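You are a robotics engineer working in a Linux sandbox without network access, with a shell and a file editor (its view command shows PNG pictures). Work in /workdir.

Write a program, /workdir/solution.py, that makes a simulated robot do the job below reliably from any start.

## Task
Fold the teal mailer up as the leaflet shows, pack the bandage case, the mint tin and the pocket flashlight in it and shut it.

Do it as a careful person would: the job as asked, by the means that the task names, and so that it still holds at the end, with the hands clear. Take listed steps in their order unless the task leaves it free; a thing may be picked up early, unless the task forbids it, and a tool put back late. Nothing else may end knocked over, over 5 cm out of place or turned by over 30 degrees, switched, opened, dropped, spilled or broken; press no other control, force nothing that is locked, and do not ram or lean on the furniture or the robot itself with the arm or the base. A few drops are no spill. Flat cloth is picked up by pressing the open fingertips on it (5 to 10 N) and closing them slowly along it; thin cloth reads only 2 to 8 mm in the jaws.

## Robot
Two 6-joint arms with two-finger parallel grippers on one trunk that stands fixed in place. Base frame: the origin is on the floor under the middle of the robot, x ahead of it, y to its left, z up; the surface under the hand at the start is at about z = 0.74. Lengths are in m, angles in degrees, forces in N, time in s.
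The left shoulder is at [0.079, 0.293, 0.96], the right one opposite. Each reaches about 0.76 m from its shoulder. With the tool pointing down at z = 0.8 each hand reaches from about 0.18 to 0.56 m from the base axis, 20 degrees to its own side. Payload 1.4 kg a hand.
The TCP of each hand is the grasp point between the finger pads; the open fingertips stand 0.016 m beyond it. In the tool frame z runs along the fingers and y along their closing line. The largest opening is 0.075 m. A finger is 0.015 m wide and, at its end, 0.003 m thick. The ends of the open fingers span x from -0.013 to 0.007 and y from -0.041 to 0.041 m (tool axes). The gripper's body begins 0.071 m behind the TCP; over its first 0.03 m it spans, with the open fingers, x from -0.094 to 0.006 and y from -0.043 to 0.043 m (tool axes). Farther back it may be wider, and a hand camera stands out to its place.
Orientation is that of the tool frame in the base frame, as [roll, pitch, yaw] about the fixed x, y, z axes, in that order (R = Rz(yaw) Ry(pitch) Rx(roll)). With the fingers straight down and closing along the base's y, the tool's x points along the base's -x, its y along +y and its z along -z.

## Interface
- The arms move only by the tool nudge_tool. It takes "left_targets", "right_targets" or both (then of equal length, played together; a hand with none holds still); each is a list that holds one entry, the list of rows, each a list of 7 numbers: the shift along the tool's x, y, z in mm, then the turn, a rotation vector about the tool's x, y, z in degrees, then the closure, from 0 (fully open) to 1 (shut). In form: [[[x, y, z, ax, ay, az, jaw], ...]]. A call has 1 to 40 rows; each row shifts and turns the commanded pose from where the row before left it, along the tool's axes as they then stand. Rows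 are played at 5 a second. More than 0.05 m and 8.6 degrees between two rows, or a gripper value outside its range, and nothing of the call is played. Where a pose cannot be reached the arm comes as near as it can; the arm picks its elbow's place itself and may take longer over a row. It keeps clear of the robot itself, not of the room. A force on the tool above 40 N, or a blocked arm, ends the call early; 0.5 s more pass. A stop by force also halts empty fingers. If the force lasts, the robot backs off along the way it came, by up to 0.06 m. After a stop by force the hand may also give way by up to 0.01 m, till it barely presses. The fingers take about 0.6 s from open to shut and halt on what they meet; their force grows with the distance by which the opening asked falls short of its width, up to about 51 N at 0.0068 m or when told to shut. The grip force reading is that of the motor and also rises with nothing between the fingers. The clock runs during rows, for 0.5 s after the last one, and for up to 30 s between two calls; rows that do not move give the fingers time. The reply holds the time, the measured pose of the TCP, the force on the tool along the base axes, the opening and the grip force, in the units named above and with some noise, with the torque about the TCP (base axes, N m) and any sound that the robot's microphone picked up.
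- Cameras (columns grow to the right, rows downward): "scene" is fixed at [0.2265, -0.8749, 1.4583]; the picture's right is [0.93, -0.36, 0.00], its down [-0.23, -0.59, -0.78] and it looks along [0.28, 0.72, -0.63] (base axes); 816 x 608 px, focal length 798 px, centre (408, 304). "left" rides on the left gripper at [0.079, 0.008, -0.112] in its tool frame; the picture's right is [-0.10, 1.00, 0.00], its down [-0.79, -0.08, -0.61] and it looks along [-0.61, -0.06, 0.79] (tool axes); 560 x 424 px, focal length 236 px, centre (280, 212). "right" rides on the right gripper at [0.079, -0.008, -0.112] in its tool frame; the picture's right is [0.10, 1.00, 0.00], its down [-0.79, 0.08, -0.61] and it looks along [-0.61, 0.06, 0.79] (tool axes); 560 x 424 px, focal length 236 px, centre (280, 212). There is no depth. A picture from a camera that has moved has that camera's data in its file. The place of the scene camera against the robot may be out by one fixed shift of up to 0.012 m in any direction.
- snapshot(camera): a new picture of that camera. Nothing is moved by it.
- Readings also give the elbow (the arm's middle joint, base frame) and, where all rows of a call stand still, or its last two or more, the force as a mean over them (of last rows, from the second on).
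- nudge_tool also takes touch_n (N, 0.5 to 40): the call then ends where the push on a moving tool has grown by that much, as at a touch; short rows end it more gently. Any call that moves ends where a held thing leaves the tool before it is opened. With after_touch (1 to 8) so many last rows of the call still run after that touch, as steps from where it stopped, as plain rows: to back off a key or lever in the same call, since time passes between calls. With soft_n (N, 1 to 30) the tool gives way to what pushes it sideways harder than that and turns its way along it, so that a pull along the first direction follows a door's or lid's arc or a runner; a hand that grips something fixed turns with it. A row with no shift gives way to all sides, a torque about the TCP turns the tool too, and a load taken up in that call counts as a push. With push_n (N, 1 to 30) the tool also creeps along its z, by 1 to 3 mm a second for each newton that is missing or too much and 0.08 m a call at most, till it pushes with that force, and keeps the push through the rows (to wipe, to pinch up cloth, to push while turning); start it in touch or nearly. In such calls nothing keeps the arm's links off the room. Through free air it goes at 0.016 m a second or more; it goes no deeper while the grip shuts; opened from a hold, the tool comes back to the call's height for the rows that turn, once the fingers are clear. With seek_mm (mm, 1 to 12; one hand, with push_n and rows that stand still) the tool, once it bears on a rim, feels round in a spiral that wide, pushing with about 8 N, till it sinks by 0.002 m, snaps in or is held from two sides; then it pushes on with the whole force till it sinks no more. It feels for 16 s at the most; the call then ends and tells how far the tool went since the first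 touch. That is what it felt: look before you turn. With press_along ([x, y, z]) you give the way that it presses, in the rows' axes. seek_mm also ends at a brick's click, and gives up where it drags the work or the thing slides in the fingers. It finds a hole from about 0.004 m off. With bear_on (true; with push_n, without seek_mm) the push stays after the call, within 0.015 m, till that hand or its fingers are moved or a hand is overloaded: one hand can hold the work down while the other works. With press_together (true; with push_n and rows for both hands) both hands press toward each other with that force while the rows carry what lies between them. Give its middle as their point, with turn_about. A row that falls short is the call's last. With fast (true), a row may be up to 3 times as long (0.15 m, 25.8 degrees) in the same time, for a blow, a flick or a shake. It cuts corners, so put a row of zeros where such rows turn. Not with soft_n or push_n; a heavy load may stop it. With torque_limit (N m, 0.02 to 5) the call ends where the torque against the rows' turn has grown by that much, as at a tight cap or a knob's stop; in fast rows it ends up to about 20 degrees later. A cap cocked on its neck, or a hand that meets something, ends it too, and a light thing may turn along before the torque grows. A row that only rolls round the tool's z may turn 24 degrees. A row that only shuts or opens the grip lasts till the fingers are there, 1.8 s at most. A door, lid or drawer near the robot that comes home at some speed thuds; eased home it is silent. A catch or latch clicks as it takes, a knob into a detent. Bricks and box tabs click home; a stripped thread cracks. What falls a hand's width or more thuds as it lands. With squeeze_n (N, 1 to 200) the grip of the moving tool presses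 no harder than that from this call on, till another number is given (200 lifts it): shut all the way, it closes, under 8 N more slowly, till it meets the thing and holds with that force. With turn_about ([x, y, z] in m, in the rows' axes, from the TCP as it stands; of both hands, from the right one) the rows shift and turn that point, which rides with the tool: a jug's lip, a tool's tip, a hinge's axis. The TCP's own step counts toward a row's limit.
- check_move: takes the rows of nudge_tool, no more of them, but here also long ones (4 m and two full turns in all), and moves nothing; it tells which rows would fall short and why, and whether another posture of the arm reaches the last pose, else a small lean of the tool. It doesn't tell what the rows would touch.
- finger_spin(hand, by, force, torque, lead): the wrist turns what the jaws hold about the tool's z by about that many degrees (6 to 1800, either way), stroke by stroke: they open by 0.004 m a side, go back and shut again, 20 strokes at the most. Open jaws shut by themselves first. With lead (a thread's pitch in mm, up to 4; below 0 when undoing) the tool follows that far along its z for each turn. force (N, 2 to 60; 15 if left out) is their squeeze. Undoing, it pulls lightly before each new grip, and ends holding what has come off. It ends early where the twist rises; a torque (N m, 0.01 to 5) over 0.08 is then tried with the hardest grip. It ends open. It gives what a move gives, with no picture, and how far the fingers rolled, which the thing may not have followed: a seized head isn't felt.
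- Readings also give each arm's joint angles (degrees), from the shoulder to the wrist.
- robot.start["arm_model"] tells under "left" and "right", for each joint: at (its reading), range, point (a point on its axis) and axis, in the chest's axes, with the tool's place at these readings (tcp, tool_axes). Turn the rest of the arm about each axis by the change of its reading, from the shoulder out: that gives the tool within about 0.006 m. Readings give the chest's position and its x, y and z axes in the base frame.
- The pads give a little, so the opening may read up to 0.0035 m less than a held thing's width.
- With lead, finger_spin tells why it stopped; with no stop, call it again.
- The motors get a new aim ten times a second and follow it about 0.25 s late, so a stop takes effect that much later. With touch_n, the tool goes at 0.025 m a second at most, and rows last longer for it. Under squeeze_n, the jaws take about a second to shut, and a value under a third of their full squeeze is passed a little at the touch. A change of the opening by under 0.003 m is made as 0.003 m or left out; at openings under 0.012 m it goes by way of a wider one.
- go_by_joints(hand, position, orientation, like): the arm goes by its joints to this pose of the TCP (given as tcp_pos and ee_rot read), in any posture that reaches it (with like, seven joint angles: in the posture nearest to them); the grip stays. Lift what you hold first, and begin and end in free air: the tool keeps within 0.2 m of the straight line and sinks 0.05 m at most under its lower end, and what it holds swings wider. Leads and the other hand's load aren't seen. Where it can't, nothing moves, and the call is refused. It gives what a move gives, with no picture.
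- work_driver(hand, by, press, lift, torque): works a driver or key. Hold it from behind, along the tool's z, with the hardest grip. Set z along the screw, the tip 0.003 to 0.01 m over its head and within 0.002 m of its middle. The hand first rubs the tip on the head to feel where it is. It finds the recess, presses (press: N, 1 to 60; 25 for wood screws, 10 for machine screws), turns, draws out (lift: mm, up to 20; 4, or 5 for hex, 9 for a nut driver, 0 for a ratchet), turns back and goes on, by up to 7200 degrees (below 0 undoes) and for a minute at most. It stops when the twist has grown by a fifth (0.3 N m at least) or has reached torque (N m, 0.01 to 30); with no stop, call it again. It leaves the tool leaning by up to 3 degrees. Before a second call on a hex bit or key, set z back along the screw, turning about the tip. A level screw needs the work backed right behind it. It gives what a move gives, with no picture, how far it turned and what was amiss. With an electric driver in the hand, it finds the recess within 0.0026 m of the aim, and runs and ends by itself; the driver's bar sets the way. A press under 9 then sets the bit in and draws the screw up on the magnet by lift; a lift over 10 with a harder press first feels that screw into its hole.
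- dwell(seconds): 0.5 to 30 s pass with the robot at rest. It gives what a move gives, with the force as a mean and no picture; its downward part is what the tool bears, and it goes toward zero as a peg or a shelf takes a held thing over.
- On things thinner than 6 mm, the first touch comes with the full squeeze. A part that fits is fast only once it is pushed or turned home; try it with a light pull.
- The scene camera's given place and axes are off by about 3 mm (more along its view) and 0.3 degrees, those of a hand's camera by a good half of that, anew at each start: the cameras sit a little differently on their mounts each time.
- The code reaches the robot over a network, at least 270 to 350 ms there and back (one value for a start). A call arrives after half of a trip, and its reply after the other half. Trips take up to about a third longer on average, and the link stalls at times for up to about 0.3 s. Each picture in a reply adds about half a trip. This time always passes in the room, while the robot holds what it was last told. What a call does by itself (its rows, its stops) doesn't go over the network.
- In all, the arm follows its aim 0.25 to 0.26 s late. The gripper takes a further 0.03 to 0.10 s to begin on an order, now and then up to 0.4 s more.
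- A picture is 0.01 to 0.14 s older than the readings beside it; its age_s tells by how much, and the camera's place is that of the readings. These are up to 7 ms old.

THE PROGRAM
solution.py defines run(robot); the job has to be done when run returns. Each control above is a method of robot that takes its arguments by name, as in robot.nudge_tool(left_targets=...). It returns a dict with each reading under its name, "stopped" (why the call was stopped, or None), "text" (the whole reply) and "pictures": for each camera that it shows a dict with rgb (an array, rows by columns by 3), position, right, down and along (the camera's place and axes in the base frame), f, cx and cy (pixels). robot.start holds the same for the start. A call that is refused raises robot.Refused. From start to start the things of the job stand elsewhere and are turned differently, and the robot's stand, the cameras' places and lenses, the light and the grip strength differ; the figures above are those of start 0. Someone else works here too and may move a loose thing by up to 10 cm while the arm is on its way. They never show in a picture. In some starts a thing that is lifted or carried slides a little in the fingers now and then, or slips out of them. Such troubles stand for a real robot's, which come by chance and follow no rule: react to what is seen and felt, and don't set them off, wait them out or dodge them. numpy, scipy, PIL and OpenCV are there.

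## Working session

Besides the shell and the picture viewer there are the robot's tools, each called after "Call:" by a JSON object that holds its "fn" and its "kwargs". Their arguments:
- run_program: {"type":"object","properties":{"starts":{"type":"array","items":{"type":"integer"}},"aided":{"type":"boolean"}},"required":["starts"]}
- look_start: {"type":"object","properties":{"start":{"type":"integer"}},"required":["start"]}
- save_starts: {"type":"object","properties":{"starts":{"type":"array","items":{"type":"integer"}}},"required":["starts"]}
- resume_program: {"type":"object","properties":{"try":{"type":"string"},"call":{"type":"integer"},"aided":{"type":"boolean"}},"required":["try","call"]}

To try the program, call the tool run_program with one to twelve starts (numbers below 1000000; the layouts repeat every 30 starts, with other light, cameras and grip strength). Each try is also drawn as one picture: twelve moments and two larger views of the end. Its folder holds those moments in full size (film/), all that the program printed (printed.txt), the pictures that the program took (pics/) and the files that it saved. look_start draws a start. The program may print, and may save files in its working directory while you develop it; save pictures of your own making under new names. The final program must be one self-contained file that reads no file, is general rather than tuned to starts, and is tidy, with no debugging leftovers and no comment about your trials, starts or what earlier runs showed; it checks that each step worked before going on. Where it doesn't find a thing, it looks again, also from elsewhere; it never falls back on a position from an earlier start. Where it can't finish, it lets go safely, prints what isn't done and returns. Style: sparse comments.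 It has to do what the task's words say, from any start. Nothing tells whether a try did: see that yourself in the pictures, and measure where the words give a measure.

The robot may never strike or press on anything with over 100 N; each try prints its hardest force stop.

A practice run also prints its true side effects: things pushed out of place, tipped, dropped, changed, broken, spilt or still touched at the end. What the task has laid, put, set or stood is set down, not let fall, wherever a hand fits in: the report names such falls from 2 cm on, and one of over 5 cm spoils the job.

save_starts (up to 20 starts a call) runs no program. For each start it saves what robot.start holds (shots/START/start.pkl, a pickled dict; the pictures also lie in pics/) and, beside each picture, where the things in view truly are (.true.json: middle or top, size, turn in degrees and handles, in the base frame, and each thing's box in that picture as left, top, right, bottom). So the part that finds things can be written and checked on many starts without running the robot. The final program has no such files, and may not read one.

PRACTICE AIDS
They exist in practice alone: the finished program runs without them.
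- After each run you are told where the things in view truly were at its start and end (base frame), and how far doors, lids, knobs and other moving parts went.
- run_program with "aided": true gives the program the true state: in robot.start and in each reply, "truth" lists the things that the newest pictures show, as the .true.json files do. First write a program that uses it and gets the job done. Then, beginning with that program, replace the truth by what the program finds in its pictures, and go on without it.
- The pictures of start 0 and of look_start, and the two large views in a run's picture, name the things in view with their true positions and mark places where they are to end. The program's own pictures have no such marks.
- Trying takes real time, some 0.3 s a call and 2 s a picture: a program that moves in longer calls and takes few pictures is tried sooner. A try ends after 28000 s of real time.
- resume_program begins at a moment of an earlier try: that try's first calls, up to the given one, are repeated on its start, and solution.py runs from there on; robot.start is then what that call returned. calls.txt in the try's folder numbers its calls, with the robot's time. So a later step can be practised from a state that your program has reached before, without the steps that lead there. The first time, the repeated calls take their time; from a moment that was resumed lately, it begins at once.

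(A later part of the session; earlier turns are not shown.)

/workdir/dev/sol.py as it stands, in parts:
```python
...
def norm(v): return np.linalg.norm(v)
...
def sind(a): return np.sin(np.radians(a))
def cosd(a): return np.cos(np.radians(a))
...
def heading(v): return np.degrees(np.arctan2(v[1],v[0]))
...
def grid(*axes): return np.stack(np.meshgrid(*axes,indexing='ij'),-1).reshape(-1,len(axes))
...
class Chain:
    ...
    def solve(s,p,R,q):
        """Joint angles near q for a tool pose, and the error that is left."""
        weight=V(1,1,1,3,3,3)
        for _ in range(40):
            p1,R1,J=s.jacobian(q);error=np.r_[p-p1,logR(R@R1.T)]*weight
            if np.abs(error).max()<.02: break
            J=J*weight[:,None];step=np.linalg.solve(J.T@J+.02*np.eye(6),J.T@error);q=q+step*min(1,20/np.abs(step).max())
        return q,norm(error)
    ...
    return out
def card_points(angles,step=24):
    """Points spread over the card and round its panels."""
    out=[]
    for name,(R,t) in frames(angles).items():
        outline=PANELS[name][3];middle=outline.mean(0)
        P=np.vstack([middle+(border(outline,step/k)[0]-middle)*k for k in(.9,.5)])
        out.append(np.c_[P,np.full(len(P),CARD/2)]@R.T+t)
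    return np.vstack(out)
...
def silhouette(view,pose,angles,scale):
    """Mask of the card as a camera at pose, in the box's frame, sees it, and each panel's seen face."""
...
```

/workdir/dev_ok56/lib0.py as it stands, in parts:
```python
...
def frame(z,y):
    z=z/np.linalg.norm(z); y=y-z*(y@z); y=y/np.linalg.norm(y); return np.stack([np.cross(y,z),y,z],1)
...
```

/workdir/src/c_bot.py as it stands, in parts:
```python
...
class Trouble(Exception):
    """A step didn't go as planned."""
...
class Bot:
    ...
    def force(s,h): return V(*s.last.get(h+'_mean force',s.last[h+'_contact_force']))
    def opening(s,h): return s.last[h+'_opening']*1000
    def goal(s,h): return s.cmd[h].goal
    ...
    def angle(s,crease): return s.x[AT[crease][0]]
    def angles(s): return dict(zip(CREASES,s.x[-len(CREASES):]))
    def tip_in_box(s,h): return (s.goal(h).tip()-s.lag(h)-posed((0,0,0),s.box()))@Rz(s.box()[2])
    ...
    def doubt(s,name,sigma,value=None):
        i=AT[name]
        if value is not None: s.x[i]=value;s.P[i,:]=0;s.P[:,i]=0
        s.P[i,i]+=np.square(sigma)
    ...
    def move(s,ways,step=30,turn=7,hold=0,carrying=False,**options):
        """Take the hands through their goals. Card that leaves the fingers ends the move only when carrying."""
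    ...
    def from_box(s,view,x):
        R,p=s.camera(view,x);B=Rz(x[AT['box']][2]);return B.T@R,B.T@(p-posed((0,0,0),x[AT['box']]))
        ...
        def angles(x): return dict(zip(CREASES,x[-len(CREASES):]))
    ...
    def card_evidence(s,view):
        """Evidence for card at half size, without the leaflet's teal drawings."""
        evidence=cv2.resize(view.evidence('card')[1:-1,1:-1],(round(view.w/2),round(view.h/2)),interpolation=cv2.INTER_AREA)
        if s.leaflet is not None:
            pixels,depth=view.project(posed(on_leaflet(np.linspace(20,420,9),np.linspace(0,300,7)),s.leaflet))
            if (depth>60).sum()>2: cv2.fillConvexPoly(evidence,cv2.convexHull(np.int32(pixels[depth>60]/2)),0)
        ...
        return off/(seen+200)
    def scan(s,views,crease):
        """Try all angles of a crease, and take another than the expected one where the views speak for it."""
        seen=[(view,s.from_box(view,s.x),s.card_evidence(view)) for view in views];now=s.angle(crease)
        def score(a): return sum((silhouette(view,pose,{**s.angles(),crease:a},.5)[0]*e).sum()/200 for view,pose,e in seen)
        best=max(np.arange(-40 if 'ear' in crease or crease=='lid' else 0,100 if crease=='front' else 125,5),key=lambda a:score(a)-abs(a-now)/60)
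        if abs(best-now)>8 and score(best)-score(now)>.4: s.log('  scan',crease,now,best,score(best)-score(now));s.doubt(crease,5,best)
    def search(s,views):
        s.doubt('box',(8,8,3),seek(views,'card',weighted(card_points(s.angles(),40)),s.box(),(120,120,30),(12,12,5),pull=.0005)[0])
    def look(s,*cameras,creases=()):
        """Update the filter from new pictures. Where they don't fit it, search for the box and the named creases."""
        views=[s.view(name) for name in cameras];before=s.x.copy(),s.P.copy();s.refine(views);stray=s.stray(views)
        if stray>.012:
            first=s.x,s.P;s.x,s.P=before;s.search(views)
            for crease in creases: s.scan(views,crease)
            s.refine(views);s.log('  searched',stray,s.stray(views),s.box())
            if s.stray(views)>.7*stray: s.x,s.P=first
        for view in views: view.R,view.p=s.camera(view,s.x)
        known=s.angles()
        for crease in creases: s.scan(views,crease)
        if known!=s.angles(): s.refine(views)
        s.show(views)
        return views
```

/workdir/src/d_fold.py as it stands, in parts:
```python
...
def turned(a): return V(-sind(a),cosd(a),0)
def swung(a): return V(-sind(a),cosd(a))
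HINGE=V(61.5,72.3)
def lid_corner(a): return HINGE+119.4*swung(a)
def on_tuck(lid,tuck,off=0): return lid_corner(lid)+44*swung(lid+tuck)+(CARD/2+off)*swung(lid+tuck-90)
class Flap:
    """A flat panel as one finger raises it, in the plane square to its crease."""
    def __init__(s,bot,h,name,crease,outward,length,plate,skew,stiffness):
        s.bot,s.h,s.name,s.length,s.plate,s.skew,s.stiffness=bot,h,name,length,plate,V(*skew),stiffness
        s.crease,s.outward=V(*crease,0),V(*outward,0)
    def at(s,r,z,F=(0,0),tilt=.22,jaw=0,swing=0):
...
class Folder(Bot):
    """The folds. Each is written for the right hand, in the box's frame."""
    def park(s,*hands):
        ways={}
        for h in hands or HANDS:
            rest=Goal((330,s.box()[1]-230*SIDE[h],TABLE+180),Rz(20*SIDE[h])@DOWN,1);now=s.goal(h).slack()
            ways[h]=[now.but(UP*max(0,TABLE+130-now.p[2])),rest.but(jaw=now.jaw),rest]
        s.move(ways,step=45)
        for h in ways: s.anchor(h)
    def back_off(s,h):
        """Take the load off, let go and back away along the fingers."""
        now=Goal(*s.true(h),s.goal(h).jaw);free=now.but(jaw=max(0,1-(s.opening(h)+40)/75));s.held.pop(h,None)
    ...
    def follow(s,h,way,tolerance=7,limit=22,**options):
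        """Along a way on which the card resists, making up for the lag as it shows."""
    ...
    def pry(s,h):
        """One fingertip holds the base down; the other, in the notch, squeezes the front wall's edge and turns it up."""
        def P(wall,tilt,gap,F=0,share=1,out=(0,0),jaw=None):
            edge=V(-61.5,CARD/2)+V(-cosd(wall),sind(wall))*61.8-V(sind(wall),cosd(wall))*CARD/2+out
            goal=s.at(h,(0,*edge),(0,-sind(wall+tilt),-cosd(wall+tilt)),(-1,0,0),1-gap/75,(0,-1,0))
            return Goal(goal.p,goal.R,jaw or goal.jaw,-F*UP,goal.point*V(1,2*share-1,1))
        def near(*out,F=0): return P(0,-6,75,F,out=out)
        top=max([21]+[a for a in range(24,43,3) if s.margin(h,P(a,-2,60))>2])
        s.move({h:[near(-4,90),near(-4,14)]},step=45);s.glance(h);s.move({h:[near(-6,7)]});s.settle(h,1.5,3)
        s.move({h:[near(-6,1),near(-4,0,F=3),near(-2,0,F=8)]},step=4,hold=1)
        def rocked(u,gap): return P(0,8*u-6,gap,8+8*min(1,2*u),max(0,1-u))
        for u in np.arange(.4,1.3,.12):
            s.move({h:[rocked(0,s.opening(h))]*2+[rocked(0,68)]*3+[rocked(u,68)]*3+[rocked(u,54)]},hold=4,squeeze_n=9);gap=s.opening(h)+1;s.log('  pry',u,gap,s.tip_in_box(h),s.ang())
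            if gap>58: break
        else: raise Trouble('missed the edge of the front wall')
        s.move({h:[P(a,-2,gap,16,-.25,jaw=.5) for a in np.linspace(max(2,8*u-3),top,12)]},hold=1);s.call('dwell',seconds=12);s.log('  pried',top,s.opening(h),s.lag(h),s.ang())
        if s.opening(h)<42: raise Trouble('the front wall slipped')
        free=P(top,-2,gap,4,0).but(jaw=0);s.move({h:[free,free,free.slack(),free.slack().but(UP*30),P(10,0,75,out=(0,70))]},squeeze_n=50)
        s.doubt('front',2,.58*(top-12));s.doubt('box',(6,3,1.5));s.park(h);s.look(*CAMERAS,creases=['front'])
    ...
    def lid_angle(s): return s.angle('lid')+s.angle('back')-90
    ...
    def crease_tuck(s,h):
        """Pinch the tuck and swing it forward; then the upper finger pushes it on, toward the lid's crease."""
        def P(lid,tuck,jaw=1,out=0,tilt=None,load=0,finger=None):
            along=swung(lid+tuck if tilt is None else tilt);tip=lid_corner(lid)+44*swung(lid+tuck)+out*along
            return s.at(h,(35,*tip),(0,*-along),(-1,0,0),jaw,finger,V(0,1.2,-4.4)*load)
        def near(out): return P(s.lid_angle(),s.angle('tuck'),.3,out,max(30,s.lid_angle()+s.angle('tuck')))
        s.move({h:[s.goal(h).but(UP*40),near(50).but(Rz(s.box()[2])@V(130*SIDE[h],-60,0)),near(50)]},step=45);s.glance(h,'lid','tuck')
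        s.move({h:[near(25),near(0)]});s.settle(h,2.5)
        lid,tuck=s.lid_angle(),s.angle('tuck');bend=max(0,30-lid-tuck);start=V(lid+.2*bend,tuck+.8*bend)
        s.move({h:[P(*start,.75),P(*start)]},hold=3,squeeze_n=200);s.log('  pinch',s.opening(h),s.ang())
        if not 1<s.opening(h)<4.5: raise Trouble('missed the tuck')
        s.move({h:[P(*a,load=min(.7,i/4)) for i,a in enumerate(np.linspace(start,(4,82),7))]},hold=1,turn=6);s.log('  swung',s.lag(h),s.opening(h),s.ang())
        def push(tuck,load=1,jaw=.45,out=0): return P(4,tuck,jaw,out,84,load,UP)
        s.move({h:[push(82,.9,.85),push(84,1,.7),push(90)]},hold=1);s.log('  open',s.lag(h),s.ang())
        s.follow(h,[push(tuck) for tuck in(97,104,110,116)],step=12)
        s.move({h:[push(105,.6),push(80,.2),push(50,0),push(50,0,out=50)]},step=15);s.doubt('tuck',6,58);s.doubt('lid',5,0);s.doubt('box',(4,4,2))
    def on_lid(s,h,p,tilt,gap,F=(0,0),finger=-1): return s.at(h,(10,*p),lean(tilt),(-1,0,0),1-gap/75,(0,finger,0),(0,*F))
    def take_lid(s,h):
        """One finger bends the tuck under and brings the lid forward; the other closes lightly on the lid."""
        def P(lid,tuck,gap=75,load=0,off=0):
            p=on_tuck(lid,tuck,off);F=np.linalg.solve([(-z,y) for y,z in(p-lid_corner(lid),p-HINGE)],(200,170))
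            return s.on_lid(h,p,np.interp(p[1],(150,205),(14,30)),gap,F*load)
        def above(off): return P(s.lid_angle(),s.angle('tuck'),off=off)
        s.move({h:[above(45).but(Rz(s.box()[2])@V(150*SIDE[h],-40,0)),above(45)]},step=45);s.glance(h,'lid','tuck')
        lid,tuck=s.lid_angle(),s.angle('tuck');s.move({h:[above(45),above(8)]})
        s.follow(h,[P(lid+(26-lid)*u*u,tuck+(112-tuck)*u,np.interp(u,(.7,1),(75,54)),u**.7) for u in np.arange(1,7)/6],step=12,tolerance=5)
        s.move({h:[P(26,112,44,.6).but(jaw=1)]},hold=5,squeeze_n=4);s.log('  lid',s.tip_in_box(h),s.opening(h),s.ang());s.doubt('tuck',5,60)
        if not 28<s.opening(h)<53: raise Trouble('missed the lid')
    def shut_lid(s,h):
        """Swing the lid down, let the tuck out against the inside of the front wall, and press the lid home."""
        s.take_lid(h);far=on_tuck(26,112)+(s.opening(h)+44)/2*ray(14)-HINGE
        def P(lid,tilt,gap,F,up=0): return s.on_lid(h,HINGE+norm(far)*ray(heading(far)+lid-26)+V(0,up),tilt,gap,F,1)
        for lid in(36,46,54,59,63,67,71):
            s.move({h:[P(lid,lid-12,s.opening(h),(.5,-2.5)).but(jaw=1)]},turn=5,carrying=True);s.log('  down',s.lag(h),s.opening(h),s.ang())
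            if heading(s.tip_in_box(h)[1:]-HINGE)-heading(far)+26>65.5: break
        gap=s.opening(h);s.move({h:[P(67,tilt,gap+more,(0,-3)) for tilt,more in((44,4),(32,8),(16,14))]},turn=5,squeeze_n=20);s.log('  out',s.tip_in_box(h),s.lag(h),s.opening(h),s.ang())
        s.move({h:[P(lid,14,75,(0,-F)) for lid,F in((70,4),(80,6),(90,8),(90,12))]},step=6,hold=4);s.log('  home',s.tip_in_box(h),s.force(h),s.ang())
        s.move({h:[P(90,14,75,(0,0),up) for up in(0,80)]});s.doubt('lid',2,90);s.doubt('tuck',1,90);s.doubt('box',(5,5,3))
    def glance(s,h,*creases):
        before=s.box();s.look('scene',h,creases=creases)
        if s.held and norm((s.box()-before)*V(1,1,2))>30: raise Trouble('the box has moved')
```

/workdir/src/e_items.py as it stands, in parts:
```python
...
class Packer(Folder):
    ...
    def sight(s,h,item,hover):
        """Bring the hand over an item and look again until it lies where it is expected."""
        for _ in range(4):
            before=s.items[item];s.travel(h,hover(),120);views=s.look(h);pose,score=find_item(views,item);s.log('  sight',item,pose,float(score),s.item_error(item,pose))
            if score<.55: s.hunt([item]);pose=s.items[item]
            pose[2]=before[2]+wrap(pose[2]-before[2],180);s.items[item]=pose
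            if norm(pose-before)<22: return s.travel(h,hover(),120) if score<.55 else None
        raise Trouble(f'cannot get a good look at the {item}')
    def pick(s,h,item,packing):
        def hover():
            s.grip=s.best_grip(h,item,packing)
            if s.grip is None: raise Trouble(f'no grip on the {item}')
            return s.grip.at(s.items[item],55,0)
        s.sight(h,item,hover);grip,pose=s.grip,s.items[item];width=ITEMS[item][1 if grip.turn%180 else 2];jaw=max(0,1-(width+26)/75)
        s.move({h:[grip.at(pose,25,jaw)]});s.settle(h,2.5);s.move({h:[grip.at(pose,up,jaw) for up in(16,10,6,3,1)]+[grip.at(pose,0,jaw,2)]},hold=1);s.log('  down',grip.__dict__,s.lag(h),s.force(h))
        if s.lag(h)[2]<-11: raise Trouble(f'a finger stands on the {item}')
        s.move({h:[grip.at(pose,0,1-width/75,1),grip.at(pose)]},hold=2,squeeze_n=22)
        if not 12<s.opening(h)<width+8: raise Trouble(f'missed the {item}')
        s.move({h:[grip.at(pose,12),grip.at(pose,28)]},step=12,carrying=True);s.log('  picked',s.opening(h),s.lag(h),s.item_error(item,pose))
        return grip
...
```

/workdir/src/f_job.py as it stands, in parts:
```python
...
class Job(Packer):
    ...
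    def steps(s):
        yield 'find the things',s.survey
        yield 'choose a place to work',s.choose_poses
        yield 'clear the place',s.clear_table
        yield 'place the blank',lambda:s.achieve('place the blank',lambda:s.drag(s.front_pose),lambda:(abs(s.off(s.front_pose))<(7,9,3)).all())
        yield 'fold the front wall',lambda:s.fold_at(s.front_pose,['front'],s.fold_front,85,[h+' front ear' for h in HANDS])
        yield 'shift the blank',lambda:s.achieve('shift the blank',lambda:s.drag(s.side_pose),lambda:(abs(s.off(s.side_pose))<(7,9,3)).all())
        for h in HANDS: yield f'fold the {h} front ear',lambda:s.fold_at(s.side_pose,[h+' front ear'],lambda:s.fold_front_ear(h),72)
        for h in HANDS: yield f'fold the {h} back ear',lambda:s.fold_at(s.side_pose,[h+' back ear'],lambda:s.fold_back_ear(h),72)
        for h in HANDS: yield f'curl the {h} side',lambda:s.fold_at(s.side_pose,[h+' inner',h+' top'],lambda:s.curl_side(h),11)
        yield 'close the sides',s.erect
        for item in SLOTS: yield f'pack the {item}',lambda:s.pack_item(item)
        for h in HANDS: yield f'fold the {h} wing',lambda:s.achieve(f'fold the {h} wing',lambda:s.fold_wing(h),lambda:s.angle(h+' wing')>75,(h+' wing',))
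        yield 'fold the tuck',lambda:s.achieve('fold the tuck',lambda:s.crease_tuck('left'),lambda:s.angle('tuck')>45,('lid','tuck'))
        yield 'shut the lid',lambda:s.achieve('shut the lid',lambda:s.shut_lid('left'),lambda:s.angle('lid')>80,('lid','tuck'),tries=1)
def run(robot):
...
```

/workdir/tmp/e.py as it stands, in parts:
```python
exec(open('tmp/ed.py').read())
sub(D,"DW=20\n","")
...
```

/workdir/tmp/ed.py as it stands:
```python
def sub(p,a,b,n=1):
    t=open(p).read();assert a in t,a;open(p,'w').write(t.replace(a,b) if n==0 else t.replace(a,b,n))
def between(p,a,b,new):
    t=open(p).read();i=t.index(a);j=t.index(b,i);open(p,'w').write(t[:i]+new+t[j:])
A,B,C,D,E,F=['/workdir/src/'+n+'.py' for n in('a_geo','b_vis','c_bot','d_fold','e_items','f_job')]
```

```bash
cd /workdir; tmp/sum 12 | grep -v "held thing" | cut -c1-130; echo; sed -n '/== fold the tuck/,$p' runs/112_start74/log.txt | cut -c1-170
```

```text
#### 112_start100
== close the sides 238
== shut the lid 452
  CK 473 END 901s
#### 112_start61
== fold the front wall 72
  TROUBLE missed the edge of the front wall | T-17,-2,+0
  again: CK 94 fold the front 158s
  TROUBLE the front wall slipped | T-17,-1,+0 t3
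  again: CK 115 fold the front 212s
== shut the lid 469
  CK 490 END 933s
#### 112_start67
== clear the place 7
== close the sides 211
== shut the lid 440
  CK 461 END 912s
#### 112_start68
== fold the front wall 59
  TROUBLE missed the edge of the front wall | T-6,+7,+1
  again: CK 80 fold the front 148s
== close the sides 239
  again: CK 373 pack the bandage case 750s
== shut the lid 485
  CK 507 END 993s
#### 112_start71
== shut the lid 438
  CK 460 END 900s
#### 112_start72
== shut the lid 441
  CK 464 END 898s
#### 112_start73
== shut the lid 427
  CK 448 END 876s
#### 112_start74
== close the sides 289
  again: CK 475 fold the left wing 866s
== shut the lid 548
  CK 572 END 1045s
#### 112_start75
== shut the lid 418
  CK 440 END 848s
#### 112_start77
== shut the lid 446
  CK 469 END 919s
#### 112_start78
== close the sides 249
== shut the lid 470
  CK 490 END 941s
#### 112_start80
== clear the place 7
  TROUBLE a finger stands on the bandage case | T-1,-3,-0
  TROUBLE a finger stands on the bandage case | T+0,-3,-0
== close the sides 238
== shut the lid 464
  CK 487 END 1007s

== fold the tuck 532 cpu50
CK 532 fold the tuck 971s
look 535 glance 0.7% (417,-0,-102)  | T+7,+1,-0
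  pinch 2.2 | T+26,-2,-0 t2 L=16 TF=11
  swung (2,2,10) 2.2 | T+43,-10,-1 L=20 TF=63
  open (1,0,5) | T+43,-10,-1
  follow (-34,11,177) (-1,-0,1) 41.8 | T+43,-10,-1 TF=74
  follow (-34,15,168) (-1,0,2) 41.8 | T+43,-10,-1 TF=90
  scan lid 0.0 10 3.1813087
  searched 0.0282 0.00582 (451,-11,-104)
look 548 achieve 0.6% (451,-11,-104) lid=13 tuck=46 | T+9,+1,+1 L=9 TF=45
== shut the lid 548 cpu52
CK 548 shut the lid 1002s
LIMIT 548 left (44,51,27,75,106,-60) (477,-8,992)
look 551 glance 0.7% (450,-11,-104)  | T+10,+1,+1
LIMIT 551 left (44,51,26,74,106,-60) (477,-8,992)
  follow (-8,-4,199) (-2,-5,-3) 74.9 | T+10,+1,+1 L=16 TF=54
  follow (-8,-8,195) (-2,-1,2) 74.9 | T+10,+1,+1 TF=59
  follow (-9,-17,177) (-1,-1,-3) 74.9 | T+10,+1,+1 L=22 TF=80
  follow (-9,-21,154) (-1,0,-7) 54.2 | T+11,+1,+1 L=29 TF=106
  follow (-9,-23,150) (-1,2,-3) 54.2 | T+11,+1,+1 TF=110
  lid (-10,-22,148) 38.9 | T+16,+1,-0
  down (0,1,-0) 36.2 | T+16,+1,-0 L=37 TF=114
  down (4,-1,4) 32.8 | T+16,+1,-0 L=51
  down (5,-1,6) 32.8 | T+16,+1,-0 L=59
  down (5,-3,7) 23.2 | T+21,+0,-0 L=68 TF=105
STOP 563 row 1 (left hand): the held thing left the tool; the commanded p
TROUBLE stopped in row 1 (left hand): the held thing left  | T+30,-2,-1 L=76 TF=101
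STOP 564 row 1 (left hand): the held thing left the tool; the commanded p
  anchor left (2,2,3)
  anchor right (1,2,2)
  scan lid 13.5 115 11.395088
  scan tuck 60.0 75 0.7374382
  searched 0.0281 0.0164 (470,-15,-105)
look 572 achieve 1.6% (470,-15,-105) lid=115 tuck=80 | T+10,+1,-0
CK 572 END 1045s
| T+10,+1,-0
```

```bash
cd /workdir; for d in runs/112_start{61,67,68,71,72,73,75,77,78,80,100}; do echo "## $d"; sed -n '/== fold the tuck/,$p' $d/log.txt | grep -E "pinch|swung|achieve|  lid|down|out|home" | sed -E 's/look [0-9]+ achieve//; s/^ +//' | cut -c1-64 | tr '\n' ';' | sed -E 's/down \([-0-9,]+\)/d/g; s/ \| /|/g'; echo; done
```

```text
## runs/112_start61
pinch 2.2|T+7,-1,+1 t2 L=10 TF=16;swung (1,-0,2) 2.1|T+8,-2,+0 TF=72;0.0% (440,1,-100) lid=7 tuck=56|T-13,+1,+0 L=3 TF=57;lid (-8,-12,147) 44.9|T-14,+0,+0 TF=124;d 39.8|T-18,+1,+0 L=27 TF=128;d 39.7|T-18,+1,+0 L=41 TF=124;d 39.7|T-18,+1,+0 L=50;d 36.4|T-17,+1,+0 L=57;d 36.3|T-16,+1,+0 L=62;out (-10,-27,105) (2,-1,6) 48.8|T-17,+1,+0 L=68 TF=105;home (-13,-41,68) (0,-0,14)|T-28,+5,-1 L=91 TF=88;0.0% (427,4,-102) lid=90 tuck=90|T-15,+2,+1;
## runs/112_start67
pinch 2.2|T+14,-9,-2 t3 L=9 TF=17;swung (-0,-2,5) 2.2|T+18,-14,-3 L=12 TF=73;0.0% (434,-7,-103) tuck=57|T+4,-7,-2 L=2 TF=55;lid (-8,-10,148) 44.5|T+4,-8,-2 TF=124;d 44.5|T+4,-8,-2 L=27;d 38.2|T+4,-8,-2 L=43;d 38.3|T+4,-8,-2 L=52 TF=121;d 38.2|T+4,-8,-2 L=58;d 33.5|T+7,-8,-2 L=67;out (-12,-30,101) (5,-3,10) 47.8|T+7,-8,-2 L=72 TF=103;home (-11,-40,66) (-0,-0,13)|T+4,-6,-2 L=91 TF=88;0.0% (434,-4,-104) lid=90 tuck=90|T+4,-8,-1;
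## runs/112_start68
pinch 2.0|T+13,+9,+2 t3 L=10 TF=16;swung (1,1,5) 2.0|T+17,+6,+1 L=16 TF=68;0.0% (441,-4,-102) lid=10 tuck=53|T-6,+12,+3 L=6 TF=53;lid (-7,-11,144) 44.0|T-7,+12,+2 TF=127;d 38.4|T-11,+13,+2 L=27 TF=130;d 38.6|T-12,+13,+2 L=36;d 38.4|T-12,+13,+2 L=46;d 38.4|T-12,+13,+2 L=52;d 38.4|T-12,+13,+2 L=58 TF=126;d 38.6|T-12,+13,+2 L=63;out (-10,-28,105) (3,-1,6) 52.4|T-11,+13,+2 L=66 TF=105;home (-12,-41,67) (1,-1,13)|T-18,+15,+2 L=91 TF=88;0.0% (431,-0,-101) lid=90 tuck=90|T-7,+11,+2;
## runs/112_start71
pinch 2.2|T+20,-3,-1 t2 L=10 TF=17;swung (0,-2,1) 2.2|T+20,-4,-1 TF=74;0.0% (430,2,-103) lid=5 tuck=58|T+7,-3,+1 TF=58;lid (-9,-11,146) 47.4|T+7,-3,+1 TF=125;d 44.8|T+3,-0,+1 L=25;d 41.9|T+3,-0,+1 L=37;d 37.1|T+2,-0,+1 L=47 TF=129;d 37.1|T+3,-0,+1 L=52;d 37.1|T+4,-0,+1 L=60;d 37.1|T+5,-0,+1 L=66 TF=125;out (-12,-27,106) (2,-2,6) 52.2|T+5,-0,-0 TF=105;home (-12,-43,68) (0,-0,13)|T-6,+6,+2 L=91 TF=88;0.1% (417,10,-102) lid=90 tuck=90|T+7,-2,+1;
## runs/112_start72
pinch 2.1|T+18,+1,+1 t3 L=9 TF=16;swung (1,-3,4) 2.1|T+20,-0,-0 L=14 TF=70;0.0% (435,2,-103) lid=9 tuck=55|T+2,+1,+1 L=4 TF=55;lid (-9,-10,146) 45.1|T+1,+1,+0 TF=124;d 41.5|T-6,+3,+0 L=25 TF=127;d 34.6|T-6,+3,+0 L=39 TF=130;d 34.5|T-6,+3,+0 L=46;d 34.5|T-6,+3,+0 L=52;d 34.5|T-3,+3,+0 L=60;d 34.5|T-3,+3,+0 L=65 TF=127;out (-13,-28,105) (3,-3,6) 49.0|T-3,+3,+0 TF=105;home (-13,-43,66) (-1,1,12)|T-9,+6,+0 L=91 TF=88;0.0% (425,8,-102) lid=90 tuck=90|T+1,+0,+0;
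## runs/112_start73
pinch 2.2|T+23,+7,+1 t3 L=10 TF=15;swung (2,0,5) 2.2|T+27,+4,+1 L=16 TF=68;0.0% (437,-3,-101) lid=10 tuck=54|T+9,+9,+2 L=6 TF=53;lid (-8,-16,145) 40.3|T+8,+9,+2 TF=122;d 35.3|T+5,+10,+2 L=31 TF=126;d 35.3|T+5,+10,+2 L=41;d 35.3|T+5,+10,+2 L=50;d 35.3|T+6,+10,+2 L=58 TF=123;d 35.3|T+6,+10,+2 L=64;out (-10,-30,103) (3,-1,7) 49.6|T+6,+10,+2 L=69 TF=104;home (-12,-45,66) (-0,-0,14)|T-7,+15,+1 FW=89 L=91 TF=88;0.0% (423,4,-102) lid=90 tuck=90|T+7,+8,+2;
## runs/112_start75
pinch 2.2|T+14,+3,+1 t2 L=10 TF=16;swung (-0,-3,2) 1.9|T+17,+1,+1 L=13 TF=71;0.0% (435,-0,-101) lid=7 tuck=57|T-1,+3,+1 L=3 TF=56;lid (-9,-10,147) 44.2|T-2,+3,+1 TF=124;d 41.6|T-6,+4,+1 L=26;d 37.8|T-6,+4,+1 L=41;d 37.8|T-6,+4,+1 L=48;d 37.8|T-5,+4,+1 L=54;d 37.8|T-4,+4,+0 L=62;out (-11,-26,105) (1,-2,6) 51.8|T-4,+4,+0 L=67 TF=105;home (-13,-40,66) (1,-1,13)|T-11,+7,+1 L=91 TF=88;0.0% (427,3,-101) lid=90 tuck=90|T-3,+4,+1;
## runs/112_start77
pinch 2.1|T+6,+1,+1 t4 L=8 TF=15;swung (1,1,2) 2.1|T+6,+1,-1 L=12 TF=72;0.0% (431,1,-104) lid=7 tuck=55|T-7,+3,+2 L=4 TF=58;lid (-6,-14,148) 39.0|T-7,+3,+2 TF=118;d 36.5|T-7,+3,+2 L=30;d 36.3|T-7,+3,+2 L=43;d 26.4|T-3,+3,+1 L=61;d 26.3|T-2,+3,+1 L=64;d 26.4|T+0,+4,+1 L=68;out (-10,-33,99) (6,-2,10) 40.9|T-1,+4,+1 L=72 TF=103;home (-9,-45,62) (0,-0,12)|T-10,+8,+1 L=91 TF=88;0.0% (429,4,-105) lid=90 tuck=90|T-8,+5,+2;
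## runs/112_start78
pinch 2.2|T+11,+3,+1 t3 L=9 TF=16;swung (1,-2,2) 2.0|T+12,+1,+1 L=13 TF=71;0.0% (428,-1,-102) lid=9 tuck=57|T-2,+3,+2 L=4 TF=58;lid (-8,-11,149) 43.1|T-3,+3,+1 L=16 TF=122;d 39.5|T-3,+3,+1 L=27;d 35.8|T-3,+3,+1 L=43;d 35.8|T-3,+3,+1 L=52;d 35.8|T-1,+3,+1 L=58;d 32.2|T+0,+3,+1 L=65;out (-11,-30,102) (4,-2,8) 46.5|T+0,+3,+1 L=70 TF=104;home (-12,-44,65) (-0,-1,14)|T-5,+4,+1 FW=89 L=91 TF=88;0.0% (425,0,-101) lid=88 tuck=90|T-2,+3,+1;
## runs/112_start80
pinch 2.0|T+18,-6,-1 t4 L=10 TF=15;swung (1,-3,4) 2.0|T+21,-8,-2 L=13 TF=72;0.0% (435,-2,-103) lid=9 tuck=54|T+1,-4,-0 L=4 TF=54;lid (-8,-12,145) 42.3|T-0,-4,-1 TF=128;d 33.6|T-7,-2,-1 L=26 TF=135;d 33.6|T-7,-2,-1 L=36;d 33.6|T-7,-2,-1 L=44;d 33.6|T-6,-2,-1 L=50;d 33.6|T-5,-2,-1 L=57;d 33.6|T-4,-2,-1 L=64;out (-11,-26,107) (0,-1,4) 46.7|T-4,-1,-2 TF=105;home (-10,-41,67) (-0,0,13)|T-13,+4,+0 L=91 TF=88;0.0% (422,6,-102) lid=90 tuck=90|T+0,-4,-0;
## runs/112_start100
pinch 2.2|T+15,+2,+0 t3 L=9 TF=16;swung (0,-3,3) 2.2|T+17,-0,+0 TF=74;0.0% (434,-1,-102) lid=7 tuck=54|T+0,+3,+1 L=2 TF=56;lid (-8,-12,147) 45.1|T-1,+3,+1 TF=123;d 41.4|T-3,+3,+1 L=26;d 37.8|T-3,+3,+1 L=40;d 37.8|T-3,+3,+1 L=48;d 37.8|T-1,+3,+1 L=54;d 34.2|T-1,+3,+1 L=63;out (-10,-28,104) (3,-1,7) 48.7|T-1,+3,+1 L=68 TF=105;home (-12,-42,65) (-1,0,14)|T-7,+7,+2 L=91 TF=88;0.1% (428,3,-100) lid=90 tuck=90|T-1,+3,+0;
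```

View /workdir/runs/112_start74/v572_achieve.png

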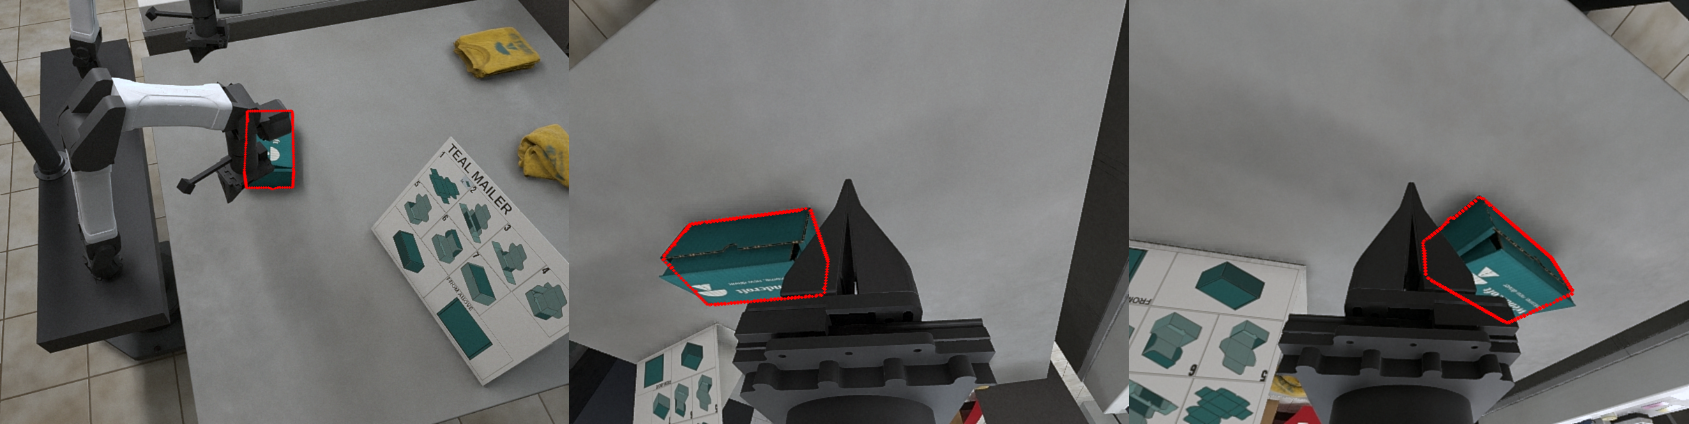

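```bash
cd /workdir; for d in 61 68; do sed -n '/== fold the front wall/,/== shift the blank/p' runs/112_start$d/log.txt | cut -c1-120; done; sed -n '/== fold the left wing/,/== fold the right wing/p' runs/112_start74/log.txt | cut -c1-140; sed -n '/== clear the place/,/== place the blank/p' runs/112_start80/log.txt | cut -c1-120;  sed -n '/== pack the band/,/== pack the pocket/p' runs/112_start68/log.txt | cut -c1-120
```

```text
== fold the front wall 72 cpu13
CK 72 fold the front 103s
look 75 glance 0.0% (422,70,-92)  | T-12,-1,+0
  pry 0.4 54.1 (3,-105,1) | T-11,-1,+0
  pry 0.52 56.4 (3,-98,1) | T-11,-1,+0
  pry 0.64 55.1 (3,-90,1) | T-11,-1,+0
  pry 0.76 56.0 (3,-80,1) | T-11,-1,+0
  pry 0.88 56.1 (4,-72,1) | T-12,-1,+0
  pry 1.0 55.6 (4,-62,0) | T-13,-2,+0
  pry 1.12 56.3 (5,-57,1) | T-14,-2,+0
  pry 1.24 55.2 (6,-53,0) | T-17,-2,+0
TROUBLE missed the edge of the front wall | T-17,-2,+0
look 94 achieve 0.0% (422,69,-92)  | T-17,-1,+0
CK 94 fold the front 158s
look 97 glance 0.0% (422,69,-92)  | T-17,-1,+0
  pry 0.4 56.7 (1,-103,-2) | T-17,-1,+0
  pry 0.52 63.7 (1,-93,-2) | T-17,-1,+0
STOP 105 row 13 (left hand): the held thing left the tool; the commanded 
  pried 36 36.9 (-0,3,10) | T-17,-1,+0 t3 FW=6
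TROUBLE the front wall slipped | T-17,-1,+0 t3
LIMIT 107 left (35,71,53,90,69,-58) (337,70,750)
LIMIT 109 left (34,49,62,90,71,-55) (351,69,857)
  anchor left (-2,0,10)
  anchor right (3,-0,3)
  scan front 0.357 15 1.6689987
look 115 achieve 0.0% (423,69,-92) front=11 | T-7,-5,+1 FW=12
CK 115 fold the front 212s
CK 115 pried 212s
look 119 glance 0.0% (423,69,-92)  | T-7,-5,+1
  under (52,69) (-2,8,-2) | T-5,-5,+1 FW=61
  flat (61,162) | T-5,-5,+1 FW=162 LFE=-79 RFE=-79
look 129 achieve 0.0% (432,64,-91) front=96 lfe=-42 rfe=-43 | T-14,-0,+0 FW=97 LFE=-45 RFE=-45
== shift the blank 129 cpu17
== fold the front wall 59 cpu12
CK 59 fold the front 93s
look 62 glance 0.0% (421,61,-88)  | T-5,+8,+1
  pry 0.4 54.2 (4,-106,4) | T-3,+8,+1
  pry 0.52 56.6 (4,-98,4) | T-3,+8,+1
  pry 0.64 53.8 (4,-93,3) | T-3,+8,+1
  pry 0.76 55.8 (4,-84,3) | T-3,+8,+1
  pry 0.88 55.8 (4,-73,3) | T-3,+8,+1
  pry 1.0 56.6 (4,-61,3) | T-4,+8,+1
  pry 1.12 56.2 (5,-58,3) | T-5,+7,+1
  pry 1.24 56.4 (5,-54,3) | T-6,+7,+1
TROUBLE missed the edge of the front wall | T-6,+7,+1
look 80 achieve 0.0% (421,61,-88)  | T-6,+7,+1
CK 80 fold the front 148s
look 83 glance 0.0% (421,61,-88)  | T-6,+7,+1
  pry 0.4 56.6 (-1,-106,1) | T-6,+7,+2
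  pry 0.52 60.6 (-1,-96,2) | T-6,+7,+2
  pried 36 58.4 (-0,2,-3) | T-6,+7,+2 FW=35
LIMIT 90 left (34,72,51,88,69,-53) (359,58,743)
look 95 pry 0.0% (422,60,-87) front=13 | T-6,+8,+1 FW=13
CK 95 pried 191s
look 99 glance 0.0% (422,60,-87)  | T-6,+8,+1
  under (54,69) (-2,7,-3) | T-5,+8,+1 FW=67
  flat (52,157) | T-5,+8,+1 FW=162 LFE=-79 RFE=-79
look 109 achieve 0.0% (422,60,-87) front=97 lfe=-43 rfe=-43 | T-5,+8,+1 FW=97 LFE=-45 RFE=-45
== shift the blank 109 cpu15
== fold the left wing 446 cpu42
CK 446 fold the left wing 814s
look 449 glance 0.4% (410,14,-89)  | T+9,+1,+1
  wall 8.8 (1,1,3) | T+9,+1,+1
look 454 carry 0.5% (420,12,-86)  | T+9,+1,+1
look 458 glance 0.6% (420,12,-85)  | T+9,+1,+0
  follow (-134,32,122) (1,4,3) 33.8 | T+6,+2,+2 BW=91 LLW=22 L=5
  follow (-117,25,126) (-0,-4,-1) 54.7 | T+5,+2,+2 LLW=40
  follow (-100,31,127) (7,-13,-2) 54.7 | T+5,+2,+2 LLW=46 L=11
  follow (-100,29,126) (6,-11,-1) 54.5 | T+5,+2,+2
  follow (-99,27,126) (5,-9,-1) 54.5 | T+5,+2,+2 t1 LLW=49 L=14
  follow (-70,34,130) (-1,-11,-5) 45.9 | T+6,+0,+2 LLW=30 L=20
  follow (-68,32,129) (-3,-9,-4) 45.9 | T+5,+0,+3
  follow (-68,31,129) (-3,-8,-4) 45.9 | T+5,+1,+3
  flat 0.0 | T+5,+0,+3 L=9
  scan left wing 92.0 60 0.85508347
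  searched 0.0413 0.0273 (415,14,-82)
look 475 achieve 2.7% (415,14,-82) lw=58 | T+9,+1,+0
CK 475 fold the left wing 866s
  searched 0.049 0.0498 (415,15,-83)
look 478 glance 4.9% (415,14,-82)  | T+9,+1,+0
  wall 9.0 (0,-0,1) | T+9,+2,+0
  searched 0.0273 0.0271 (419,14,-85)
look 483 carry 2.7% (419,14,-85)  | T+9,+0,+1
  searched 0.0372 0.0954 (416,12,-92)
look 487 glance 3.7% (419,14,-85)  | T+9,+0,+1
  follow (-128,25,122) (-5,13,3) 33.1 | T+9,+0,+1 LLW=39
  follow (-128,30,124) (-5,7,1) 33.1 | T+9,+0,+1 LLW=34
  follow (-129,32,124) (-4,6,1) 33.1 | T+9,+0,+1
  follow (-118,30,129) (1,-8,-4) 54.5 | T+9,+0,+1 LLW=40
  follow (-116,25,126) (-1,-2,-1) 54.5 | T+9,+0,+1 LLW=44 L=12
  follow (-98,23,123) (5,-4,2) 54.5 | T+9,+0,+1 LLW=75
  follow (-66,14,126) (-5,11,-1) 45.4 | T+9,+0,+1 LLW=125 L=5
  follow (-68,21,125) (-3,4,-0) 45.4 | T+9,+0,+1 LLW=128
  flat 8.5 | T+9,+0,+1 LLW=172 L=2
look 504 achieve 0.4% (418,13,-84) lid=7 lw=90 | T+10,+1,+0 LLW=90 L=6 RWT=86
== fold the right wing 504 cpu48
== clear the place 7 cpu6
CK 7 move the bandage case aside 10s
look 9 sight 0.0% (429,74,-97)  | T-1,-5,+0
  sight bandage case (680,346,76) 0.923 T+2,-7,+0 z0
  pull (25,-90) 170.0
look 13 sight 0.3% (429,74,-97)  | T-14,-13,+6
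  sight bandage case (516,341,76) 0.863 T-4,-7,+0 z0
  searched 0.0485 0.0 (417,65,-91)
look 17 achieve 0.0% (417,65,-91)  | T-2,-4,-0
CK 17 move the bandage case aside 36s
  searched 0.0178 0.0178 (416,65,-90)
look 19 sight 1.8% (416,65,-91)  | T-1,-4,-0
  sight bandage case (511,342,78) 0.926 T+1,-8,-2 z0
  down {'turn': 0, 'tilt': 26, 'slant': 0} (1,2,-15) (-1,-1,10)
look 27 hunt 0.0% (416,64,-91)  | T-1,-3,-0
  item bandage case (511,340,76) 0.788 T+1,-6,+0 z0
TROUBLE a finger stands on the bandage case | T-1,-3,-0
look 33 achieve 0.0% (415,64,-91)  | T-0,-3,-0
CK 33 move the bandage case aside 71s
  searched 0.0185 0.0185 (415,64,-90)
look 35 sight 1.8% (415,64,-91)  | T-0,-3,-0
  sight bandage case (509,340,78) 0.895 T+3,-6,-2 z0
  down {'turn': 0, 'tilt': 26, 'slant': 0} (0,1,-11) (-0,-1,8)
look 44 hunt 0.0% (415,64,-91)  | T+0,-3,-0
  item bandage case (509,339,76) 0.786 T+3,-5,+0 z0
TROUBLE a finger stands on the bandage case | T+0,-3,-0
look 50 achieve 0.0% (415,63,-91)  | T+0,-2,-0
CK 50 move the bandage case aside 106s
look 52 sight 0.6% (415,63,-91)  | T+0,-2,-0
  sight bandage case (507,337,76) 0.872 T+5,-3,+0 z0
  down {'turn': 0, 'tilt': 10, 'slant': 0} (-2,-1,-10) (1,0,9)
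  picked 51.0 (-0,-1,3) T+6,-3,+0 z12
  spot (445,405,15)
  put (-3,-0,-12) (-1,-1,11) 51.0
look 68 achieve 0.0% (414,63,-91)  | T+1,-2,-0
== place the blank 68 cpu17
== pack the bandage case 345 cpu30
CK 345 pack the bandage case 697s
  searched 0.267 0.267 (411,14,-91)
look 347 sight 26.7% (411,14,-91)  | T-6,+8,+2
  sight bandage case (340,428,50) 0.873 T-18,+9,+1 z0
  down {'turn': 0, 'tilt': 26, 'slant': 0} (0,0,-1) (-2,-0,9)
  picked 13.8 (-3,-0,-1) T+16,+66,+2 z0
look 356 glance 0.1% (411,14,-91)  | T-6,+8,+2
look 362 see_inside 0.2% (411,14,-91)  | T-6,+8,+2
look 365 see_inside 0.0% (411,14,-91)  | T-6,+8,+2
look 369 hunt 0.0% (411,13,-91)  | T-6,+9,+2
  item bandage case (374,487,50) 0.869 T-18,+7,+2 z0
look 373 achieve 0.0% (411,13,-91)  | T-6,+9,+2
CK 373 pack the bandage case 750s
  searched 0.111 0.111 (411,13,-91)
look 375 sight 11.1% (411,13,-91)  | T-6,+9,+2
  sight bandage case (379,490,50) 0.926 T-23,+4,+2 z0
  down {'turn': 0, 'tilt': 26, 'slant': 0} (0,-1,-3) (-2,-0,7)
  picked 51.6 (-1,-2,-1) T-23,+4,+2 z26
look 384 glance 0.1% (411,13,-91)  | T-6,+9,+2
  put (1,-2,-2) (-2,1,5) 51.6
look 393 see_inside 0.1% (411,13,-91)  | T-5,+8,+2
  inside (10,8,14) 0.86
look 397 achieve 0.0% (411,13,-91)  | T-5,+8,+2
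== pack the pocket flashlight 397 cpu36
```

```bash
cd /workdir; for d in runs/112_* runs/108_*; do echo -n "$(basename $d) "; grep -E "  pry |pried [0-9]+ " $d/log.txt | awk '{printf "%s:%s%s ", $2,$3,$4}' | cut -c1-170; echo; done
```

```text
112_start100 0.4:54.8(2,-105,-4) 0.52:59.8(2,-94,-4) 30:58.8(-0,1,6) 

112_start61 0.4:54.1(3,-105,1) 0.52:56.4(3,-98,1) 0.64:55.1(3,-90,1) 0.76:56.0(3,-80,1) 0.88:56.1(4,-72,1) 1.0:55.6(4,-62,0) 1.12:56.3(5,-57,1) 1.24:55.2(6,-53,0) 0.4:56.7(1,-103,-2)

112_start67 0.4:56.6(-1,-104,-2) 0.52:57.5(-0,-96,-2) 0.64:63.9(-1,-86,-2) 27:58.0(1,-0,2) 

112_start68 0.4:54.2(4,-106,4) 0.52:56.6(4,-98,4) 0.64:53.8(4,-93,3) 0.76:55.8(4,-84,3) 0.88:55.8(4,-73,3) 1.0:56.6(4,-61,3) 1.12:56.2(5,-58,3) 1.24:56.4(5,-54,3) 0.4:56.6(-1,-106,1)

112_start71 0.4:56.7(-3,-103,-3) 0.52:60.5(-3,-94,-3) 30:58.2(-1,-1,5) 

112_start72 0.4:60.4(-2,-102,-1) 27:58.9(1,0,2) 

112_start73 0.4:60.2(-2,-103,-3) 30:56.7(-0,-0,5) 

112_start74 0.4:56.1(-3,-104,-0) 0.52:61.7(-3,-95,-1) 30:57.8(1,-1,3) 

112_start75 0.4:55.7(0,-104,-2) 0.52:59.2(0,-95,-2) 27:57.9(-0,3,4) 

112_start77 0.4:56.5(-1,-103,0) 0.52:60.7(-1,-94,0) 30:56.6(0,-1,-0) 

112_start78 0.4:54.8(0,-105,2) 0.52:60.4(0,-95,2) 30:59.1(-0,1,-1) 

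112_start80 0.4:55.2(-2,-104,0) 0.52:57.8(-2,-96,0) 0.64:66.5(-2,-85,1) 24:62.6(0,-1,-1) 

108_start106 0.4:60.6(3,-102,-1) 33:58.8(-0,1,6) 

108_start60 0.4:55.5(-2,-105,-1) 0.52:60.2(-2,-96,-1) 27:58.7(0,-0,2) 

108_start64 0.4:56.1(2,-104,2) 0.52:60.6(2,-95,2) 36:59.2(-2,3,-2) 

108_start66 0.4:56.1(-1,-105,-0) 0.52:59.3(-2,-97,-1) 27:57.2(1,-1,2) 

108_start70 
108_start85 0.4:56.8(1,-104,-1) 0.52:60.1(1,-95,-1) 33:58.8(-1,-1,3) 
```

View /workdir/runs/112_start68/v347_sight.png

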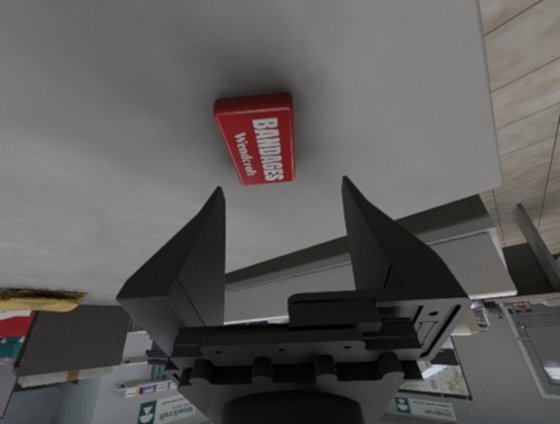

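```bash
cd /workdir; cp -r src /tmp/src_112; python3 - <<'E'
exec(open('tmp/ed.py').read())
sub(A,"def card_points(",'''def swung(a): return V(-sind(a),cosd(a))
HINGE=V(61.5,72.3)
def lid_corner(a): return HINGE+119.4*swung(a)
def choices(crease):
    """Angles that a crease may have. The lid goes with its tuck: free, or leaning on the inside of the front wall."""
    if crease!='lid': return [{crease:a} for a in range(-40*('ear' in crease),100 if crease=='front' else 125,5)]
    pairs=[*grid(range(-20,61,5),range(0,111,10)),*((a,90-a+np.degrees(np.arccos((lid_corner(a)[0]+58)/64))) for a in range(60,91,5))]
    return [{'lid':lid,'tuck':tuck} for lid,tuck in pairs]
def card_points(''')
sub(D,'''def swung(a): return V(-sind(a),cosd(a))
HINGE=V(61.5,72.3)
def lid_corner(a): return HINGE+119.4*swung(a)
''','')
between(C,"    def scan(s,views,crease):","    def search(s,views):",'''    def scan(s,views,crease):
        """Try all angles of a crease, and take another than the expected one where the views speak for it."""
        seen=[(view,s.from_box(view,s.x),s.card_evidence(view)) for view in views];now=s.angles()
        def score(choice): return sum((silhouette(view,pose,{**now,**choice},.5)[0]*e).sum()/200 for view,pose,e in seen)
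        def change(choice): return max(abs(a-now[name]) for name,a in choice.items())
        best=max(choices(crease),key=lambda choice:score(choice)-change(choice)/60)
        if change(best)>8 and score(best)-score({})>.4:
            s.log('  scan',crease,now[crease],V(*best.values()),score(best)-score({}))
            for name,a in best.items(): s.doubt(name,5,a)
''')
sub(C,"def look(s,*cameras,creases=()):","def look(s,*cameras,creases=(),search=True):")
sub(C,"if stray>.012:","if search and stray>.012:")
sub(E,"views=s.look(h);pose,score","views=s.look(h,search=False);pose,score")
sub(D,"s.glance(h,'lid','tuck')","s.glance(h,'lid')",0)
# pry
sub(D,"goal=s.at(h,(0,*edge),","goal=s.at(h,(1.5,*edge),")
sub(D,"np.arange(.4,1.3,.12)","np.arange(.4,.9,.12)")
sub(F,"[h+' front ear' for h in HANDS])","[h+' front ear' for h in HANDS],7)")
# pick
sub(E,"if s.lag(h)[2]<-11:","if s.lag(h)[2]<-19:")
sub(E,"if not 12<s.opening(h)<width+8:","if abs(s.opening(h)-width)>7:")
# lid
between(D,"    def take_lid(s,h):","    def glance(s,h,*creases):",'''    def take_lid(s,h):
        """One finger bends the tuck under and brings the lid forward; the other closes lightly on the lid."""
        def P(lid,tuck,gap=75,load=0,off=0):
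            p=on_tuck(lid,tuck,off);F=np.linalg.solve([(-z,y) for y,z in(p-lid_corner(lid),p-HINGE)],(200,170))
            return s.on_lid(h,p,np.interp(p[1],(150,205),(14,30)),gap,F*load)
        def above(off): return P(s.lid_angle(),s.angle('tuck'),off=off)
        s.come_over(h,lambda:above(45));lid,tuck=s.lid_angle(),s.angle('tuck');end=max(26,lid);s.move({h:[above(45),above(8)]})
        s.follow(h,[P(lid+(end-lid)*u*u,tuck+(112-tuck)*u,np.interp(u,(.7,1),(75,54)),u**.7) for u in np.arange(1,7)/6],step=12,tolerance=5)
        s.move({h:[P(end,112,44,.6).but(jaw=1)]},hold=5,squeeze_n=4);s.log('  lid',s.tip_in_box(h),s.opening(h),s.ang());s.doubt('tuck',5,60)
        if not 28<s.opening(h)<53: raise Trouble('missed the lid')
        return end
    def come_over(s,h,goal):
        s.move({h:[goal().but(Rz(s.box()[2])@V(150*SIDE[h],-40,0)),goal()]},step=45);s.glance(h,'lid')
    def at_lid(s,h,lid,F=0,tilt=14,gap=75,r=95,up=0): return s.on_lid(h,HINGE+r*swung(lid-1)+V(0,up),tilt,gap,(0,-F),1)
    def tuck_in(s,h):
        """Swing the lid down and let the tuck out against the inside of the front wall."""
        first=s.take_lid(h);r=norm(on_tuck(26,112)+(s.opening(h)+44)/2*ray(14)-HINGE)
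        for lid in(a for a in(36,46,54,59,63,67,71) if a>first):
            s.move({h:[s.at_lid(h,lid,2.5,lid-12,s.opening(h),r).but(jaw=1)]},turn=5);s.log('  down',s.lag(h),s.opening(h),s.ang())
            if s.opening(h)<15 and lid<59: raise Trouble('the lid slipped')
            if s.opening(h)<25 or heading(s.tip_in_box(h)[1:]-HINGE)>154.5: break
        gap=s.opening(h);s.move({h:[s.at_lid(h,67,3,tilt,gap+more,r) for tilt,more in((44,4),(32,8),(16,14))]},turn=5,squeeze_n=20);s.log('  out',s.tip_in_box(h),s.lag(h),s.opening(h),s.ang())
    def shut_lid(s,h):
        s.pressed=False
        if s.lid_angle()<58: s.tuck_in(h)
        else: s.come_over(h,lambda:s.at_lid(h,66,up=50));s.move({h:[s.at_lid(h,66,up=15),s.at_lid(h,66)]},step=10)
        s.move({h:[s.at_lid(h,lid,F) for lid,F in((70,4),(80,6),(90,8),(90,12))]},step=6,hold=4);s.log('  home',s.tip_in_box(h),s.force(h),s.ang())
        s.move({h:[s.at_lid(h,90,up=up) for up in(0,80)]});s.pressed=True;s.doubt('lid',3,90);s.doubt('tuck',1,90);s.doubt('box',(5,5,3))
''')
sub(F,"lambda:s.angle('tuck')>45,('lid','tuck'))","lambda:s.angle('tuck')>42,['lid'])")
sub(F,"lambda:s.angle('lid')>80,('lid','tuck'),tries=1)","lambda:s.pressed and s.angle('lid')>83,['lid'],4)")
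sub(D,'''in the box's frame."""
    def park''','''in the box's frame."""
    pressed=False
    def park''')
E
tmp/rs 112_start74 548 'shut the lid'
```

```text
(no output)
```

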